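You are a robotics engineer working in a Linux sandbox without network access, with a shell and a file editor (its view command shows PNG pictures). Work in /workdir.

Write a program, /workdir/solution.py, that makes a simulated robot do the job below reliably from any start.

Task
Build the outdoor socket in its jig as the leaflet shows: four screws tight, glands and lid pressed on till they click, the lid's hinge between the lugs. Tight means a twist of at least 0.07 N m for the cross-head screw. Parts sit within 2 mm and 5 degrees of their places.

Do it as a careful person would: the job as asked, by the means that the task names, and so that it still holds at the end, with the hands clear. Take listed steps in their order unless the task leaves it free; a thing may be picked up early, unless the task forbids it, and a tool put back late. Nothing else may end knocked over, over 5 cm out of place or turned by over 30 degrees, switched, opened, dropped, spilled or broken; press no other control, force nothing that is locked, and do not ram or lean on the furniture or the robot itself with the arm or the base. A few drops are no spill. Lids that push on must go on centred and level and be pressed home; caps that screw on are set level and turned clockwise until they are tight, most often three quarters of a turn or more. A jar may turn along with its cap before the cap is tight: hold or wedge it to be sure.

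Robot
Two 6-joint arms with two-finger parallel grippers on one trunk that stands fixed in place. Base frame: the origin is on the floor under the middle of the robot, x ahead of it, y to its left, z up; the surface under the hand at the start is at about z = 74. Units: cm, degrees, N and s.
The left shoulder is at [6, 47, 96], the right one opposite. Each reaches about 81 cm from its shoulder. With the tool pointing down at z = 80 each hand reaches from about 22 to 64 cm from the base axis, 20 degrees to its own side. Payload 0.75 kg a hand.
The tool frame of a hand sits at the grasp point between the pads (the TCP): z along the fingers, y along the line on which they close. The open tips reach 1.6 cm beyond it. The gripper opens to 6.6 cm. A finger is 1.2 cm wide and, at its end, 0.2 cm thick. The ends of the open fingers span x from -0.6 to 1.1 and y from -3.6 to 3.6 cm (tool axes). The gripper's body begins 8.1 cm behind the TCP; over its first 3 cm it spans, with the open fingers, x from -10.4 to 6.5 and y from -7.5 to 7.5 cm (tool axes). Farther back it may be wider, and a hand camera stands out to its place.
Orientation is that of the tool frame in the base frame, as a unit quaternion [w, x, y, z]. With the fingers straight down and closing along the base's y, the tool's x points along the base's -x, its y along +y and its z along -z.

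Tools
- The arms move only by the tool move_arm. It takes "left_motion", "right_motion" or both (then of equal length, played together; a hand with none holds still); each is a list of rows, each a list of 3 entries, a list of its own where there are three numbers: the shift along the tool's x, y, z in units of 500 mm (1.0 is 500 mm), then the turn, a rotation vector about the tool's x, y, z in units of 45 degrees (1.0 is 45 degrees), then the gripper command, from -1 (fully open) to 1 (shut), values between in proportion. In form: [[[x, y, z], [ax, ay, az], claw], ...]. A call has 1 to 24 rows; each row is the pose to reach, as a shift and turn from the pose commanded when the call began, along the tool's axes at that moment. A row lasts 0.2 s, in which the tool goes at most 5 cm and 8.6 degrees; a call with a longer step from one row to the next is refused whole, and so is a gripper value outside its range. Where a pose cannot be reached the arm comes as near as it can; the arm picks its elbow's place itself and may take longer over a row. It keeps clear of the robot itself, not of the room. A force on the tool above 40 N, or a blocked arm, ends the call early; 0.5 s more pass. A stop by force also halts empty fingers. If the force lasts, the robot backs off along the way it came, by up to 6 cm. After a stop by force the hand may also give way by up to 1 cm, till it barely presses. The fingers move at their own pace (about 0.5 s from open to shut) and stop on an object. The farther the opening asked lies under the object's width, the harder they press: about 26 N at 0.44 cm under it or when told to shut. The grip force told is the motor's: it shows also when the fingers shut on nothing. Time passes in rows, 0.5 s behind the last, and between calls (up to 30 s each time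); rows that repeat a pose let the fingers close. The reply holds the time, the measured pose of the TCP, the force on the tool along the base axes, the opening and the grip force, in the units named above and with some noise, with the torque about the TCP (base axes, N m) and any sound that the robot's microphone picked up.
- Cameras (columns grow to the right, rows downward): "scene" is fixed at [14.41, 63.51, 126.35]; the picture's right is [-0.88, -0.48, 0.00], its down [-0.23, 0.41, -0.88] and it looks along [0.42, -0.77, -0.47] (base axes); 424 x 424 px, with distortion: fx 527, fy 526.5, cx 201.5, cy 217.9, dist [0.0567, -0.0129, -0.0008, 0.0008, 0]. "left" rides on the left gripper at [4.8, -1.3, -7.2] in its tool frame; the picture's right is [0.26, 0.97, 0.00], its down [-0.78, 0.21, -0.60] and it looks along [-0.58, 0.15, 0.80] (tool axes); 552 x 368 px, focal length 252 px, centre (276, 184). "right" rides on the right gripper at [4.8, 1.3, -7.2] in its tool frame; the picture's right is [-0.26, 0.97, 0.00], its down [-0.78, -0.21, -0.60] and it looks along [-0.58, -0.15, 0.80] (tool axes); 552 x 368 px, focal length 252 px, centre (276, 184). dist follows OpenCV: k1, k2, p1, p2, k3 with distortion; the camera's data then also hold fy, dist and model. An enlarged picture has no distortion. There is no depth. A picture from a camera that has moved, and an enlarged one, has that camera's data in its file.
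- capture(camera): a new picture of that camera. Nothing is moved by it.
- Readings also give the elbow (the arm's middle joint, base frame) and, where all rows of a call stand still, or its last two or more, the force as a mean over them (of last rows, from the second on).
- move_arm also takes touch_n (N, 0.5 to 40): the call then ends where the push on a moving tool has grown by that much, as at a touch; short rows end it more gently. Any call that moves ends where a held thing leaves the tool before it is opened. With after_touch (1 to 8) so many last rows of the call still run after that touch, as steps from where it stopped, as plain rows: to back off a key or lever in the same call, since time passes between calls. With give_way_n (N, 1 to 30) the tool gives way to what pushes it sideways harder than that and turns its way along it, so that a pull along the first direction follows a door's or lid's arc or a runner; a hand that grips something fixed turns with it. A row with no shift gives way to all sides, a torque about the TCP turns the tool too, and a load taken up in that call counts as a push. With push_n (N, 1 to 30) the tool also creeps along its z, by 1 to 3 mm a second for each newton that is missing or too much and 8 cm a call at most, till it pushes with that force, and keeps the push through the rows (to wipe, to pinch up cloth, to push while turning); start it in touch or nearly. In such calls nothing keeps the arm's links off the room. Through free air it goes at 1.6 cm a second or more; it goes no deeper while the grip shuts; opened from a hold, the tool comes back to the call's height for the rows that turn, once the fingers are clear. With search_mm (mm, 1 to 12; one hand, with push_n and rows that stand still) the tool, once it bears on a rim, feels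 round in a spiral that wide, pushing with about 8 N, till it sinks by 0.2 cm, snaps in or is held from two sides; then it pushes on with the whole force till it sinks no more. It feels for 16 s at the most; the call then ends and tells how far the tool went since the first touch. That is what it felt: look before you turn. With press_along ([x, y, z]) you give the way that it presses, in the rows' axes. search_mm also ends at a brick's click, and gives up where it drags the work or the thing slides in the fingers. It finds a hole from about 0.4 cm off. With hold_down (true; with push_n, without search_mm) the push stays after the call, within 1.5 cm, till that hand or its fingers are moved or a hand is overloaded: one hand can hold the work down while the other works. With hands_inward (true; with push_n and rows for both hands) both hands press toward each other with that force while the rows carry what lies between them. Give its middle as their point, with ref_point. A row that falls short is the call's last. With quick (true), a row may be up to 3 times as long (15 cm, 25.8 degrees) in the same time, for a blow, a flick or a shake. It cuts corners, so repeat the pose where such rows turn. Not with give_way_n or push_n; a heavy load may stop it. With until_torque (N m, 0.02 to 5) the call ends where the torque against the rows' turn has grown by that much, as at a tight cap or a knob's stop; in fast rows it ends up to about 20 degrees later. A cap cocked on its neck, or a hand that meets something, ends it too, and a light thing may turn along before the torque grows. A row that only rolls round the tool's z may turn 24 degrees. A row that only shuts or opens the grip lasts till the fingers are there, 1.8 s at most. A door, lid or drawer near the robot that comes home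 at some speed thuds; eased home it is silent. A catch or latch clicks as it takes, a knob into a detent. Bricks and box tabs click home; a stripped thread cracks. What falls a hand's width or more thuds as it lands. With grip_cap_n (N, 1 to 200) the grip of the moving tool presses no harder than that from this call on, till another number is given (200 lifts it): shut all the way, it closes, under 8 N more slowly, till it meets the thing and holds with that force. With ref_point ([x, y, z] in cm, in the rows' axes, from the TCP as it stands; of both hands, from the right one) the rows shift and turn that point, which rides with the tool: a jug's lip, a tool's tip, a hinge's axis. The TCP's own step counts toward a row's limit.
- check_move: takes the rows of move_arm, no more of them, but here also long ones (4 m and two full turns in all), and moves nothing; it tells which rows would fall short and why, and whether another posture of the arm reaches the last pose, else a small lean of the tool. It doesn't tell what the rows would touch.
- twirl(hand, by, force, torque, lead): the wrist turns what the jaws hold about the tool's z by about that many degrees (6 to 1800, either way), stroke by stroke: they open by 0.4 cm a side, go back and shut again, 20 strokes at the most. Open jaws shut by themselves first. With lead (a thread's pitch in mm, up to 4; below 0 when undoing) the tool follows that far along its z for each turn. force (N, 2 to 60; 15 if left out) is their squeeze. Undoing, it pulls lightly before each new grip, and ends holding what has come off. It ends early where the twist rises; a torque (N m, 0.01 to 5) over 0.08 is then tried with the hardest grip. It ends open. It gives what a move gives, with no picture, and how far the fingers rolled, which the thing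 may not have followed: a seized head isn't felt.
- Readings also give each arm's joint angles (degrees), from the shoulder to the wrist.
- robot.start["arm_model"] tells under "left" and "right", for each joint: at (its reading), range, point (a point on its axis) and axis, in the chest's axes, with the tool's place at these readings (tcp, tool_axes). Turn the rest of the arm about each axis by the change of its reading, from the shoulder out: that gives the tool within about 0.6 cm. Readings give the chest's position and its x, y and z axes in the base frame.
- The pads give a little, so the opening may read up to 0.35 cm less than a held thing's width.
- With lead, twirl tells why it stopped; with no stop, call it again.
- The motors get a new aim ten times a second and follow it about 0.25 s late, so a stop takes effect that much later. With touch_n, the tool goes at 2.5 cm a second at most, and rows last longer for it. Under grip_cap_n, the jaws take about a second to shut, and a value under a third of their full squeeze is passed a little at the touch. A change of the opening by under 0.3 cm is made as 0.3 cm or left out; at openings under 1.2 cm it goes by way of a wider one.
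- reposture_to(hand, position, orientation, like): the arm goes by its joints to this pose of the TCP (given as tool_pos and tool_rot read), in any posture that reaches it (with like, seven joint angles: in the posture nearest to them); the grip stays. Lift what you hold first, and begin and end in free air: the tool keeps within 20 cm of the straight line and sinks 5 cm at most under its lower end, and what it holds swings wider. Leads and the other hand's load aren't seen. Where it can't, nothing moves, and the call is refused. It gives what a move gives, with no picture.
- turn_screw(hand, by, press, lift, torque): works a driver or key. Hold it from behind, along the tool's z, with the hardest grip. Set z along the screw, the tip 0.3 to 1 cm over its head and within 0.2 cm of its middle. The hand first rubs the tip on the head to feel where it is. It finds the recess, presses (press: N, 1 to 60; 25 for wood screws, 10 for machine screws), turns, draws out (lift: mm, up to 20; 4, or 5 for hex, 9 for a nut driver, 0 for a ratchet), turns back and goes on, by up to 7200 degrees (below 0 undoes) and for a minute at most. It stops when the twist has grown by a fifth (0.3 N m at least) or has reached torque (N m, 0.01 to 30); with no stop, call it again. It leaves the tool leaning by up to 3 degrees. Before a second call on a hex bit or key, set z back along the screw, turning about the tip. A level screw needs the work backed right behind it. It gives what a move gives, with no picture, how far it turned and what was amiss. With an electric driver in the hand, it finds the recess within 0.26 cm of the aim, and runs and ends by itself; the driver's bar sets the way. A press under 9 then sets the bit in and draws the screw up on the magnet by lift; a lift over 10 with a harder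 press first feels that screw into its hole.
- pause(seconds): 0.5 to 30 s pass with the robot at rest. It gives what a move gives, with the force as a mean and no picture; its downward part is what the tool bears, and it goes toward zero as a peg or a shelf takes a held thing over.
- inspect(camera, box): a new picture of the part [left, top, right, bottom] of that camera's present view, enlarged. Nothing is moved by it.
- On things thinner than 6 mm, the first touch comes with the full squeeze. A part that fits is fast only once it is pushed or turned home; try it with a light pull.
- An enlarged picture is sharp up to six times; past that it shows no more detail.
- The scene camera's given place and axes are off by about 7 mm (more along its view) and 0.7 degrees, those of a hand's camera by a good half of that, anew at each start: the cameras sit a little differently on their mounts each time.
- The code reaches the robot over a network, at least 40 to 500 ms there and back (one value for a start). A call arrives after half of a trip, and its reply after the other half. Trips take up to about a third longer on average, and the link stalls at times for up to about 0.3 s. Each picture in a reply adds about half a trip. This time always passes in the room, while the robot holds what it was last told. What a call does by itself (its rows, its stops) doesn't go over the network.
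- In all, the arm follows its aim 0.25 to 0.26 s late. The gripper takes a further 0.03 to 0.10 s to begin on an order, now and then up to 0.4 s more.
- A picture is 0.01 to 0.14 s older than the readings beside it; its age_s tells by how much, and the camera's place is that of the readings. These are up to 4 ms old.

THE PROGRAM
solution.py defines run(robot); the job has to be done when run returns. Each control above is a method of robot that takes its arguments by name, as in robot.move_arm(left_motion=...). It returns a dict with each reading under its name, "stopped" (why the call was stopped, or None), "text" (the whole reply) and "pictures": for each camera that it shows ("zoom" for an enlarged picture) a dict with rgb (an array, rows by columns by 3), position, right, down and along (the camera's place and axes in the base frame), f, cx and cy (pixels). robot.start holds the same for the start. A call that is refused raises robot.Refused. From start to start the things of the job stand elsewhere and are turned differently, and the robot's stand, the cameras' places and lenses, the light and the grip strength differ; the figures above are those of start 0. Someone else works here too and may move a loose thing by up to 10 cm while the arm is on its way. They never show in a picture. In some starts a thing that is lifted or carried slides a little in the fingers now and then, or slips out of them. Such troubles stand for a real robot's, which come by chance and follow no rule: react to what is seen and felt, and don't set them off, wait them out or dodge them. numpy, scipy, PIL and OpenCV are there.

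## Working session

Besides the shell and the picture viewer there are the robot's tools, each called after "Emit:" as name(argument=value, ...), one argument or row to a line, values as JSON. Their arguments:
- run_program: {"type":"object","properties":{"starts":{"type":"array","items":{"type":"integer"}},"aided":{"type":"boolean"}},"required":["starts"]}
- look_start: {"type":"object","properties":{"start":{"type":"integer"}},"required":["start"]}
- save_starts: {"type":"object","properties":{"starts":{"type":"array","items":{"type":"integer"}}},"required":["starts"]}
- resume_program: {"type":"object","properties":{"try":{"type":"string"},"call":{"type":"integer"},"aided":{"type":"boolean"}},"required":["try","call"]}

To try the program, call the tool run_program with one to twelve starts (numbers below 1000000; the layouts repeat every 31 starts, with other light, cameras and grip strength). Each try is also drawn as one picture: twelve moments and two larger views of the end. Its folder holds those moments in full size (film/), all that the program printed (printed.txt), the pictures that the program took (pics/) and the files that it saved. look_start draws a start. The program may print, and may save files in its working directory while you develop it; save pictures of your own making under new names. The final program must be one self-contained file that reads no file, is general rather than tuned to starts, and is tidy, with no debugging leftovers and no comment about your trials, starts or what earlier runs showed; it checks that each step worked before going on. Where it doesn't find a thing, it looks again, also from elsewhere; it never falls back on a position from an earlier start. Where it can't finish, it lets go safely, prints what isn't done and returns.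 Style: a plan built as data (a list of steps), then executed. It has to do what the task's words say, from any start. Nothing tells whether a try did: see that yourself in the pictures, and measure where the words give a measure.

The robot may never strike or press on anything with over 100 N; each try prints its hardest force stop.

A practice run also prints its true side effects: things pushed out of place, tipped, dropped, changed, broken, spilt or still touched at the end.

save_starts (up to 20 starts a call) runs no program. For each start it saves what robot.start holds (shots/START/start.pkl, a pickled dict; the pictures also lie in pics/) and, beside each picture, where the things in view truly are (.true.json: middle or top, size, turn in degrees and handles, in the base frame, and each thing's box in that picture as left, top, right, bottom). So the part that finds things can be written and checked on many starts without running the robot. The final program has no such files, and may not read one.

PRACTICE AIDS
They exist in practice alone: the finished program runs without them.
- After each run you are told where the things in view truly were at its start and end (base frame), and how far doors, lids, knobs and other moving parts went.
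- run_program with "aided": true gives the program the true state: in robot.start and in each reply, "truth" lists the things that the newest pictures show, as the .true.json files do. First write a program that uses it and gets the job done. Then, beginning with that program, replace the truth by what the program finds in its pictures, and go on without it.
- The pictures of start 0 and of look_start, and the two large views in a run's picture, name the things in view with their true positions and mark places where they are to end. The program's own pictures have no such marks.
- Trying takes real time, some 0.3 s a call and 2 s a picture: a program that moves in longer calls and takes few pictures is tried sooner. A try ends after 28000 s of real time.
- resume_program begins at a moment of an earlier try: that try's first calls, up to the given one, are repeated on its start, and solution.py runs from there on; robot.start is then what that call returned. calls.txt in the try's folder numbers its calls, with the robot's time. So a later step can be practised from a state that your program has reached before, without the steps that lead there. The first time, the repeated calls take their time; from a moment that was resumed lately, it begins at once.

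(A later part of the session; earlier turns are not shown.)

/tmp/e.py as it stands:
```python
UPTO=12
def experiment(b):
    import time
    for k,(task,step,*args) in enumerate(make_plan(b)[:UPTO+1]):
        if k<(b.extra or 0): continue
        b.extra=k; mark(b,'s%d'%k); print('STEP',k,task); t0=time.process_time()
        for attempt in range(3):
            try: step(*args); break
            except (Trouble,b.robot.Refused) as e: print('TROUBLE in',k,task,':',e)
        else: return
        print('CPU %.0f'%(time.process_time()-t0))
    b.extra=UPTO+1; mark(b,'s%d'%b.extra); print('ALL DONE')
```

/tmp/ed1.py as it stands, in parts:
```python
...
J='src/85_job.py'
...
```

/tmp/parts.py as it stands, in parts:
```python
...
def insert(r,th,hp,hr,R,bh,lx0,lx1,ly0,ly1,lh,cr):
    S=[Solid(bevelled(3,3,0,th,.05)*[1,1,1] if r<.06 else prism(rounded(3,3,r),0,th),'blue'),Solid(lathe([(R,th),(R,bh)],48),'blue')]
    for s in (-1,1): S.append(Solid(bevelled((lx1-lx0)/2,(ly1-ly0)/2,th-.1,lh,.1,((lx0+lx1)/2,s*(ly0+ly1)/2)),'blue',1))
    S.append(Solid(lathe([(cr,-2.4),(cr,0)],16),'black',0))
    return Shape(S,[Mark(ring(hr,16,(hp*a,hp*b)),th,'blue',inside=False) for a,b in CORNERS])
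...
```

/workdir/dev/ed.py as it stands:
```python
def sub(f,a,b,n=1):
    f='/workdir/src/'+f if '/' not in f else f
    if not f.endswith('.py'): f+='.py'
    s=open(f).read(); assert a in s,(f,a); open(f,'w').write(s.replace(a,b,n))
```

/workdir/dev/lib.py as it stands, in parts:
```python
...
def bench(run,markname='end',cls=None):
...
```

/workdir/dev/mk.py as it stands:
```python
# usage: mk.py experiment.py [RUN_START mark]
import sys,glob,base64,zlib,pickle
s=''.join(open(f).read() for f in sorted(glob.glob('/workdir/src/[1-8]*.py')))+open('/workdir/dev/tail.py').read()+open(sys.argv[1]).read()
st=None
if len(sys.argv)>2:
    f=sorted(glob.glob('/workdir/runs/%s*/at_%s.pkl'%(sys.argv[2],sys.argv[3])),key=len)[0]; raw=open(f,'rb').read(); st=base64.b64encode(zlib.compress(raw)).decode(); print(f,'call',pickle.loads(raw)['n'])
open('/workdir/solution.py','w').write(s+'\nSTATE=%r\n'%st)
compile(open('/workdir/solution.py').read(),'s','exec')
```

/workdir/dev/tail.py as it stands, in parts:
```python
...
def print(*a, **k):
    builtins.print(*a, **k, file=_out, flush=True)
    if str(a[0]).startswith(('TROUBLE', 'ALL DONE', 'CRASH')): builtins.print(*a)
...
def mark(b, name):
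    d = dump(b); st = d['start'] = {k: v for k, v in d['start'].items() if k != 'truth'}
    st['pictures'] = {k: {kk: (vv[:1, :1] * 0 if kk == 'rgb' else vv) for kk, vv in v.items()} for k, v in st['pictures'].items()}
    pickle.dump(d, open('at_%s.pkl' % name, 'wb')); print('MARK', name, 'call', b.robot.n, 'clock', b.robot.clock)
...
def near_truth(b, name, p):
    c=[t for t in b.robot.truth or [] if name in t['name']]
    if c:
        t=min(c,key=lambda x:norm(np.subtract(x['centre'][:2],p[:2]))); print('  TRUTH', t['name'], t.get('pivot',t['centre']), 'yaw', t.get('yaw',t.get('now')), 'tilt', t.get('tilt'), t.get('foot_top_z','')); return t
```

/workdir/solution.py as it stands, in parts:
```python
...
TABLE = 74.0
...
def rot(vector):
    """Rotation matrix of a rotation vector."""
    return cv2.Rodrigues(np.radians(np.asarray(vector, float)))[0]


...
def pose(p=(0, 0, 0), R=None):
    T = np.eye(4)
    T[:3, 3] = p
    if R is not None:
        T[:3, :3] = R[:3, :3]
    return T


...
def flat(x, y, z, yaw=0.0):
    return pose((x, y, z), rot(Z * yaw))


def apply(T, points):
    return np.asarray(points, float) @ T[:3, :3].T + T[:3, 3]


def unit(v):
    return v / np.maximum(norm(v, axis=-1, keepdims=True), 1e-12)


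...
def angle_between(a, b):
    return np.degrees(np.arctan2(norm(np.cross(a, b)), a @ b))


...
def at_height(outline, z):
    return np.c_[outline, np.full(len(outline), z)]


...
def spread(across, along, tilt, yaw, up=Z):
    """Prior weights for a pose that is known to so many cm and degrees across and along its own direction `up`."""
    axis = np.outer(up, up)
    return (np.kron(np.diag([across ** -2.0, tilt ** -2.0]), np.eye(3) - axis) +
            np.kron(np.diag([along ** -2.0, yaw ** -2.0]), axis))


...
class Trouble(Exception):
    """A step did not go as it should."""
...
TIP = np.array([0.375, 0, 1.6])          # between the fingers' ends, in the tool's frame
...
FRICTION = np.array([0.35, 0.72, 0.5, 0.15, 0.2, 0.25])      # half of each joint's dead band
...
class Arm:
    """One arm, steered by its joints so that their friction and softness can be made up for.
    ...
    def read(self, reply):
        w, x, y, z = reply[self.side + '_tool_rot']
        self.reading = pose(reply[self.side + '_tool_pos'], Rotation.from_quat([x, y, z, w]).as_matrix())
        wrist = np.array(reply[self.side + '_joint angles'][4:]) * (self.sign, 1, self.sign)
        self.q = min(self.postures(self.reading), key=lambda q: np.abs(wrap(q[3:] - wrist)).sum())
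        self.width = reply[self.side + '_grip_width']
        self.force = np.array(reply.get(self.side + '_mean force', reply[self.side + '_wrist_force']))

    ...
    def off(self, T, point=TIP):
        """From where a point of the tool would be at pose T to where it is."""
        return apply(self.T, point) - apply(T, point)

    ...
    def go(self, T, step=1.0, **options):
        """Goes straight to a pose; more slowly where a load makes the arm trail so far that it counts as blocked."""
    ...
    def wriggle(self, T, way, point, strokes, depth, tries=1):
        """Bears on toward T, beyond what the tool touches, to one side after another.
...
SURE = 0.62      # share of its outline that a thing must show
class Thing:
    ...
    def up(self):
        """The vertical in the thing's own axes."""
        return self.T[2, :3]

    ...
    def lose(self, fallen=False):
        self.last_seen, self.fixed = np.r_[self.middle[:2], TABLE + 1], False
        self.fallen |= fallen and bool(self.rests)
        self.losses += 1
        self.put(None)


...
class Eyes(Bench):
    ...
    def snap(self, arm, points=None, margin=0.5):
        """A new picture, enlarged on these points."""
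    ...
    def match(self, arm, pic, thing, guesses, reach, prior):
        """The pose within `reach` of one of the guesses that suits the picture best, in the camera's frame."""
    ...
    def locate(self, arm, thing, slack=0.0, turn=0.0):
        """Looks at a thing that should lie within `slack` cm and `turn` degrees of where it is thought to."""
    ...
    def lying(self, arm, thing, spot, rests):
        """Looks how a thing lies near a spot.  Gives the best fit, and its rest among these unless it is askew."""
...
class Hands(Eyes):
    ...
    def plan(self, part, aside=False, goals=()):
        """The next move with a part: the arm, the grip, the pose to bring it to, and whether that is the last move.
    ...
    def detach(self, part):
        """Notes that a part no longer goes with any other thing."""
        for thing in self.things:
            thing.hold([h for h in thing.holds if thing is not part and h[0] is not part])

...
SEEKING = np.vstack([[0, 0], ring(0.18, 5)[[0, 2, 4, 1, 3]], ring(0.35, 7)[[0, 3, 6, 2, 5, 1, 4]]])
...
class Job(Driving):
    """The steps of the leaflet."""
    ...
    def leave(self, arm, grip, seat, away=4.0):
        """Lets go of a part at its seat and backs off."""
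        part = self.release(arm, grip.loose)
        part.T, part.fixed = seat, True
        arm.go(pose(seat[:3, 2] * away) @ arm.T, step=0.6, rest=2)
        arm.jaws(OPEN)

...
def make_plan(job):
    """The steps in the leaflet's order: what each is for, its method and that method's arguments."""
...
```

View /tmp/a.png

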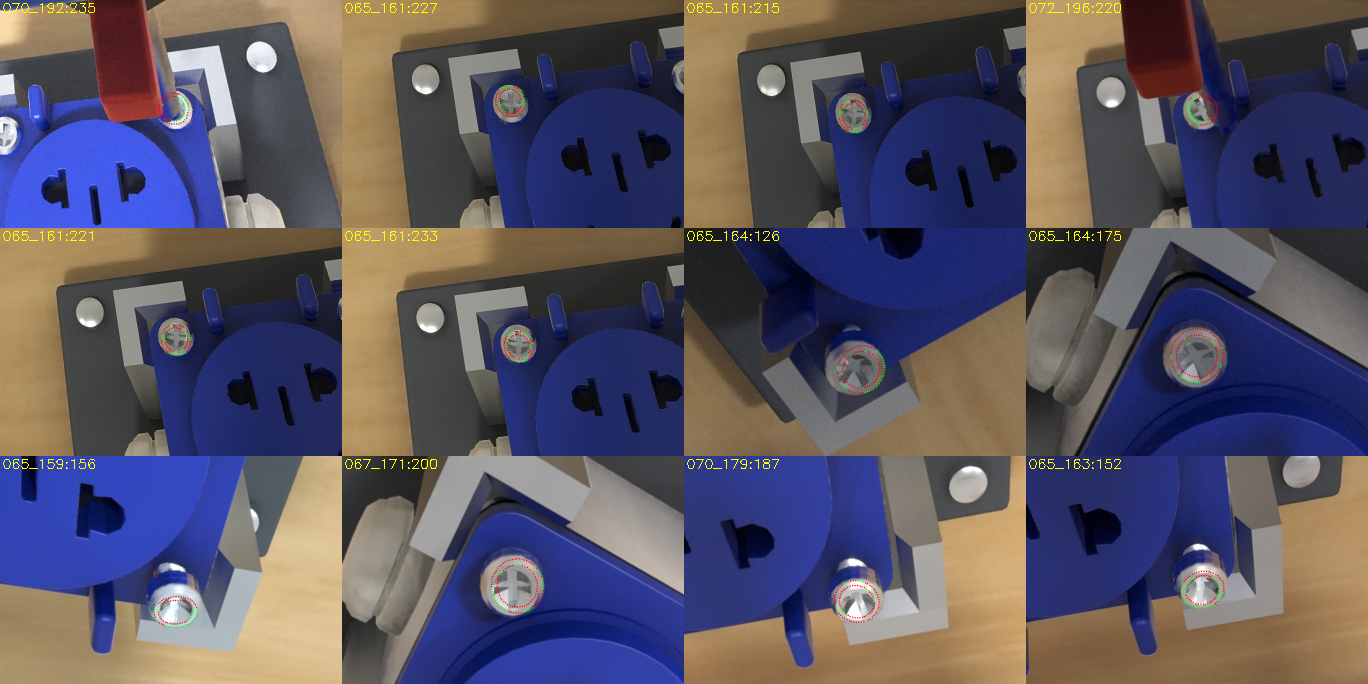

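```bash
cd /workdir; export OMP_NUM_THREADS=1 OPENBLAS_NUM_THREADS=1; rm -rf /tmp/src_ctx20a; cp -r src /tmp/src_ctx20a; cat > /tmp/p.py <<'EOF'
import sys; sys.path.insert(0,'dev')
from ed import sub
sub('70_eyes','''    def ground(self, places, thing):''','''    def regard_screw(self, arm):
        """Looks whether the held screw has swung about its head.  Gives its angle to the vertical."""
        screw, T = arm.held, arm.T @ arm.grip
        head = apply(T, -0.2 * Z)
        swings = [pose(head, rot(arm.T[:3, 1] * angle)) @ pose(-head) @ T for angle in range(-90, 91, 15)]
        pic = self.snap(arm, np.vstack([apply(swung, screw.spots) for swung in swings]))
        fit = max((self.match(arm, pic, screw, [swung], 0.25, spread(0.12, 0.12, 6, 6)) for swung in swings),
                  key=lambda f: f.evidence)
        print('  swing %.2f n%d ev %.0f tilt %.0f' % (fit.score, fit.count, fit.evidence, angle_between((arm.T @ arm.camera @ fit.T)[:3, 2], Z)))  # DEV
        if fit.score > SURE:
            arm.grip = arm.camera @ fit.T
        return angle_between((arm.T @ arm.grip)[:3, 2], Z)

    def ground(self, places, thing):''')
sub('85_job','''            if short < 0.38 or short < 0.9 and arm.wriggle(T, -Z, point, at_height(0.8 * SEEKING[:6], 0), 0.3, 2):
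                break
            arm.go(pose(Z * 0.3) @ above, step=0.4)
        else:
            raise Trouble('%s does not go into its hole' % arm.held.name)
        self.leave(arm, grip, seat)
''','''            sunk = short < 0.38 or short < 0.9 and arm.wriggle(T, -Z, point, at_height(0.8 * SEEKING[:6], 0), 0.3, 2)
            swung = max(self.regard_screw(arm), angle_between(arm.grip[:3, 2], grip.T[2, :3])) > 30
            if sunk and not swung:
                self.leave(arm, grip, seat)
                return
            arm.go(pose(Z * 0.3) @ above, step=0.4)
            if swung:
                self.retried = True
                break
        raise Trouble('%s does not go into its hole' % arm.held.name)
''')
sub('50_arm','''    def feel(self, T, way''','''    def adopt(self, T, way, point):
        """Takes the place where the hand rests as its aim, so that it goes on straight.  Gives T moved across to it."""
        self.sag = self.q + self.way * FRICTION - self.aim
        return pose(-way * (self.off(T, point) @ way)) @ self.T

    def feel(self, T, way''')
sub('60_cell','''2.6, head, (-0.3,), 12, gap=0.02)''','''2.6, head, (-0.3, -1.4), 12, gap=0.02)''')
sub('60_cell','''from any side, the second when it is upside down.''','''from any side, the second when it has toppled.''')
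sub('60_cell','''max(widths.min() - 1.5, 0.3)''','''max(widths.min() - 1.5, 0.2)''')
sub('80_hands','''        pinches = [grip for waist in part.waists[:1 + (part.up[2] < -0.5)] for grip in part.pinches(waist)]
''','''        toppled = part.up[2] < (0.5 if part.round else -0.5)
        pinches = [grip for waist in part.waists[:1 + toppled] for grip in part.pinches(waist)]
''')
sub('85_job','''        if part in self.screws:
            part.lose()''','''        if part in self.screws and part.losses < 2:            # it is easily mistaken: look again first
            part.lose()''')
EOF
python3 /tmp/p.py; cat > dev/e_screw.py <<'EOF'
# deliberate misses of the screw holes
class Capped(Exception): pass
def experiment(b):
    import time
    rng=np.random.default_rng(int(abs(b.robot.start['left_wrist_force'][0])*1000+b.robot.start['left_tool_pos'][0]*100+b.robot.start['right_tool_pos'][2]*1e4))
    _line=Job.line_up; _seat=Job.seat_screw; _send=Arm.send; S=dict(miss=None,adopt=0,mode=None); began=[0]
    def line_up(self,arm,seat,height,ref,within=0.08):
        if ref is self.hole and S['miss'] is not None:
            seat=pose(S['miss'])@seat; print('MISS',S['miss'],'ahead',S['miss']@unit(arm.T[:3,2]*(1,1,0))); S['miss']=None
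        T,point=_line(self,arm,seat,height,ref,within)
        if (S['adopt'] if ref is self.hole else S['other']): T=arm.adopt(T,-seat[:3,2],point)
        return T,point
    def seat_screw(arm,grip,seat):
        mode,S['mode']=S['mode'],None
        if mode in ('topple','leave'):
            b.hole.T=pose(seat[:3,3]-Z*0.8); b.locate(arm,b.jig); b.locate(arm,b.hole,0.15)
            f=unit(arm.T[:3,2]*(1,1,0))*rng.choice((-1,1,1))
            above,point=b.line_up(arm,pose(b.hole.T[:3,3]+0.45*f+0.8*Z,seat),1.5,b.hole,0.06)
            arm.go(pose(-Z*0.75)@above,step=0.25,rest=2)
            arm.go(pose(-Z*1.1-0.5*f)@above,step=0.15,rest=2); arm.go(pose(-Z*1.5-0.6*f)@above,step=0.15,rest=2)
            g=arm.grip; print('TOPPLED',mode,f@arm.T[:3,2]>0,b.regard_screw(arm)); near_truth(b,'cross-head',seat[:3,3])
            if mode=='leave': arm.grip=g; b.leave(arm,grip,seat); return
            arm.go(pose(Z*0.3)@above,step=0.4); b.retried=True; raise Trouble('dropped: toppled')
        return _seat(b,arm,grip,seat)
    def send(self,aims,rest=1,**o):
        if b.robot.n-began[0]>CAP: raise Capped()
        return _send(self,aims,rest,**o)
    _sits=Job.sits
    def sits(self,arm,part,seat):
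        r=_sits(self,arm,part,seat)
        if part in self.screws:
            fit,rest=self.lying(arm,part,flat(*seat[:2,3],seat[2,3]-0.8),part.rests)
            print('LYING',r,'%.2f n%d ev %.0f merit %.2f shown %.2f'%(fit.score,fit.count,fit.evidence,fit.merit,fit.shown),rest is None); near_truth(b,'cross-head',seat[:3,3])
        return r
    Job.line_up=line_up; Arm.send=send; Job.sits=sits
    S['other']=rng.random()<0.6; print('OTHER',S['other'])
    topple=rng.integers(9,13)
    for k,(task,step,*args) in enumerate(make_plan(b)):
        if k<(b.extra or 0) or k>12: continue
        b.extra=k; mark(b,'s%d'%k); print('STEP',k,task); t0=time.process_time(); began[0]=b.robot.n
        if k>=9:
            a=rng.uniform(0,2*np.pi); S['adopt']=rng.random()<0.6; args[0].squeeze=rng.choice((12,200)).item(); args[1]=seat_screw
            S['mode']=rng.choice(('topple','leave','leave')) if k==topple else None
            S['miss']=None if k==topple else 0.32*np.array([np.cos(a),np.sin(a),0])
            print('SETUP',S['adopt'],args[0].squeeze,S['mode'])
        for attempt in range(7):
            try: step(*args); break
            except (Trouble,b.robot.Refused) as e: print('TROUBLE in' if 'dropped' not in str(e) else 'trouble in',k,task,':',e)
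            except Capped: print('TROUBLE: capped in',k); return
            if time.process_time()-t0>CAP*1.0: print('TROUBLE: slow in',k); return
        else: print('TROUBLE: gave up'); return
        print('CPU %.0f'%(time.process_time()-t0))
    print('ALL DONE')
EOF
(echo "CAP=330"; cat dev/e_screw.py) > /tmp/e.py; python3 dev/mk.py /tmp/e.py; python3 -c "import ast;ast.parse(open('solution.py').read())"; cat > /tmp/t.py <<'EOF'
import sys; sys.path.insert(0,'dev')
from lib import *
b=bench('073_start205','s9'); s=b.screws[0]; b.detach(s); J=b.jig.T[:3,3]; print(J)
import time
for name,x,yaw in (('head on',-6.2-0.75,None),('along',-6.2-0.5,None)):
  for yaw in ((90,60,120) if name=='head on' else (0,180)):
    T=flat(J[0]+x-(0.25 if name=='head on' else 0),J[1]-2,TABLE,yaw+180)@s.rests[0]; s.T=T; s.fallen=True
    t=time.time(); p=b.plan(s)
    print(name,yaw,'axis',T[:3,2].round(2),'head',(T[:3,3]-J).round(2),p and (p[0].side,p[1].width,apply(p[1].T,TIP),p[1].rough,p[3]),round(time.time()-t,1))
EOF
python3 /tmp/t.py
```

```text
[50.787 -5.124 75.4  ]
head on 90 axis [-0.99  0.    0.16] head [-8.18 -2.   -0.85] ('left', 0.9, array([ 0. ,  0. , -0.4]), False, True) 1.8
head on 60 axis [-0.86  0.49  0.16] head [-8.05 -1.51 -0.85] ('left', 0.9, array([-0. , -0. , -0.4]), False, True) 1.8
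head on 120 axis [-0.86 -0.49  0.16] head [-8.05 -2.49 -0.85] ('right', 0.9, array([ 0. ,  0. , -0.3]), False, True) 1.8
along 0 axis [0.   0.99 0.16] head [-6.7  -1.02 -0.85] None 1.6
along 180 axis [-0.   -0.99  0.16] head [-6.7  -2.98 -0.85] None 1.8
```

```bash
cd /workdir; export OMP_NUM_THREADS=1 OPENBLAS_NUM_THREADS=1; cat > /tmp/t.py <<'EOF'
import sys; sys.path.insert(0,'dev')
from lib import *
b=bench('073_start205','s9'); s=b.screws[0]; b.detach(s); J=b.jig.T[:3,3]; print(J, b.stand.T[:3,3],b.block.T[:3,3])
for side in (180,90,270,0):
  out=rot(Z*side)@X; row=''
  for gap in (0.03,0.4):
   for yaw in range(0,360,30):
    T=flat(0,0,TABLE,side+yaw)@s.rests[0]; d=(apply(T,s.shape.points)@out).min()
    s.T=pose(np.r_[J[:2],0]+out*(6.16+gap-d)+np.cross(Z,out)*1.5)@T; s.fallen=True
    p=b.plan(s); row+=' -- ' if not p else ' %.1f'%p[1].width
   row+=' | '
  print(side,row,flush=True)
EOF
python3 /tmp/t.py
```

```text
[50.787 -5.124 75.4  ] [ 42.193 -22.812  75.307] [ 59.964 -21.791  81.024]
180  --  0.9 0.9 0.9 0.9 2.0 --  2.0 0.5 0.5 0.5 2.0 |  2.0 0.9 0.9 0.9 0.9 0.9 2.0 2.0 0.5 0.5 0.5 2.0 | 
90  --  1.6 0.9 0.9 0.9 0.9 --  2.0 1.5 0.5 0.5 2.0 |  2.0 1.9 0.9 0.9 0.9 0.9 2.0 2.0 1.5 0.5 0.5 0.5 | 
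270  --  2.0 0.9 0.9 1.1 2.0 --  2.0 1.4 0.5 1.4 2.0 |  2.0 0.9 1.1 0.9 1.1 2.0 2.0 2.0 0.9 0.5 0.5 2.0 | 
0  --  --  --  --  --  --  --  --  --  --  --  --  |  --  --  --  --  --  --  --  --  --  --  --  --  | 
```

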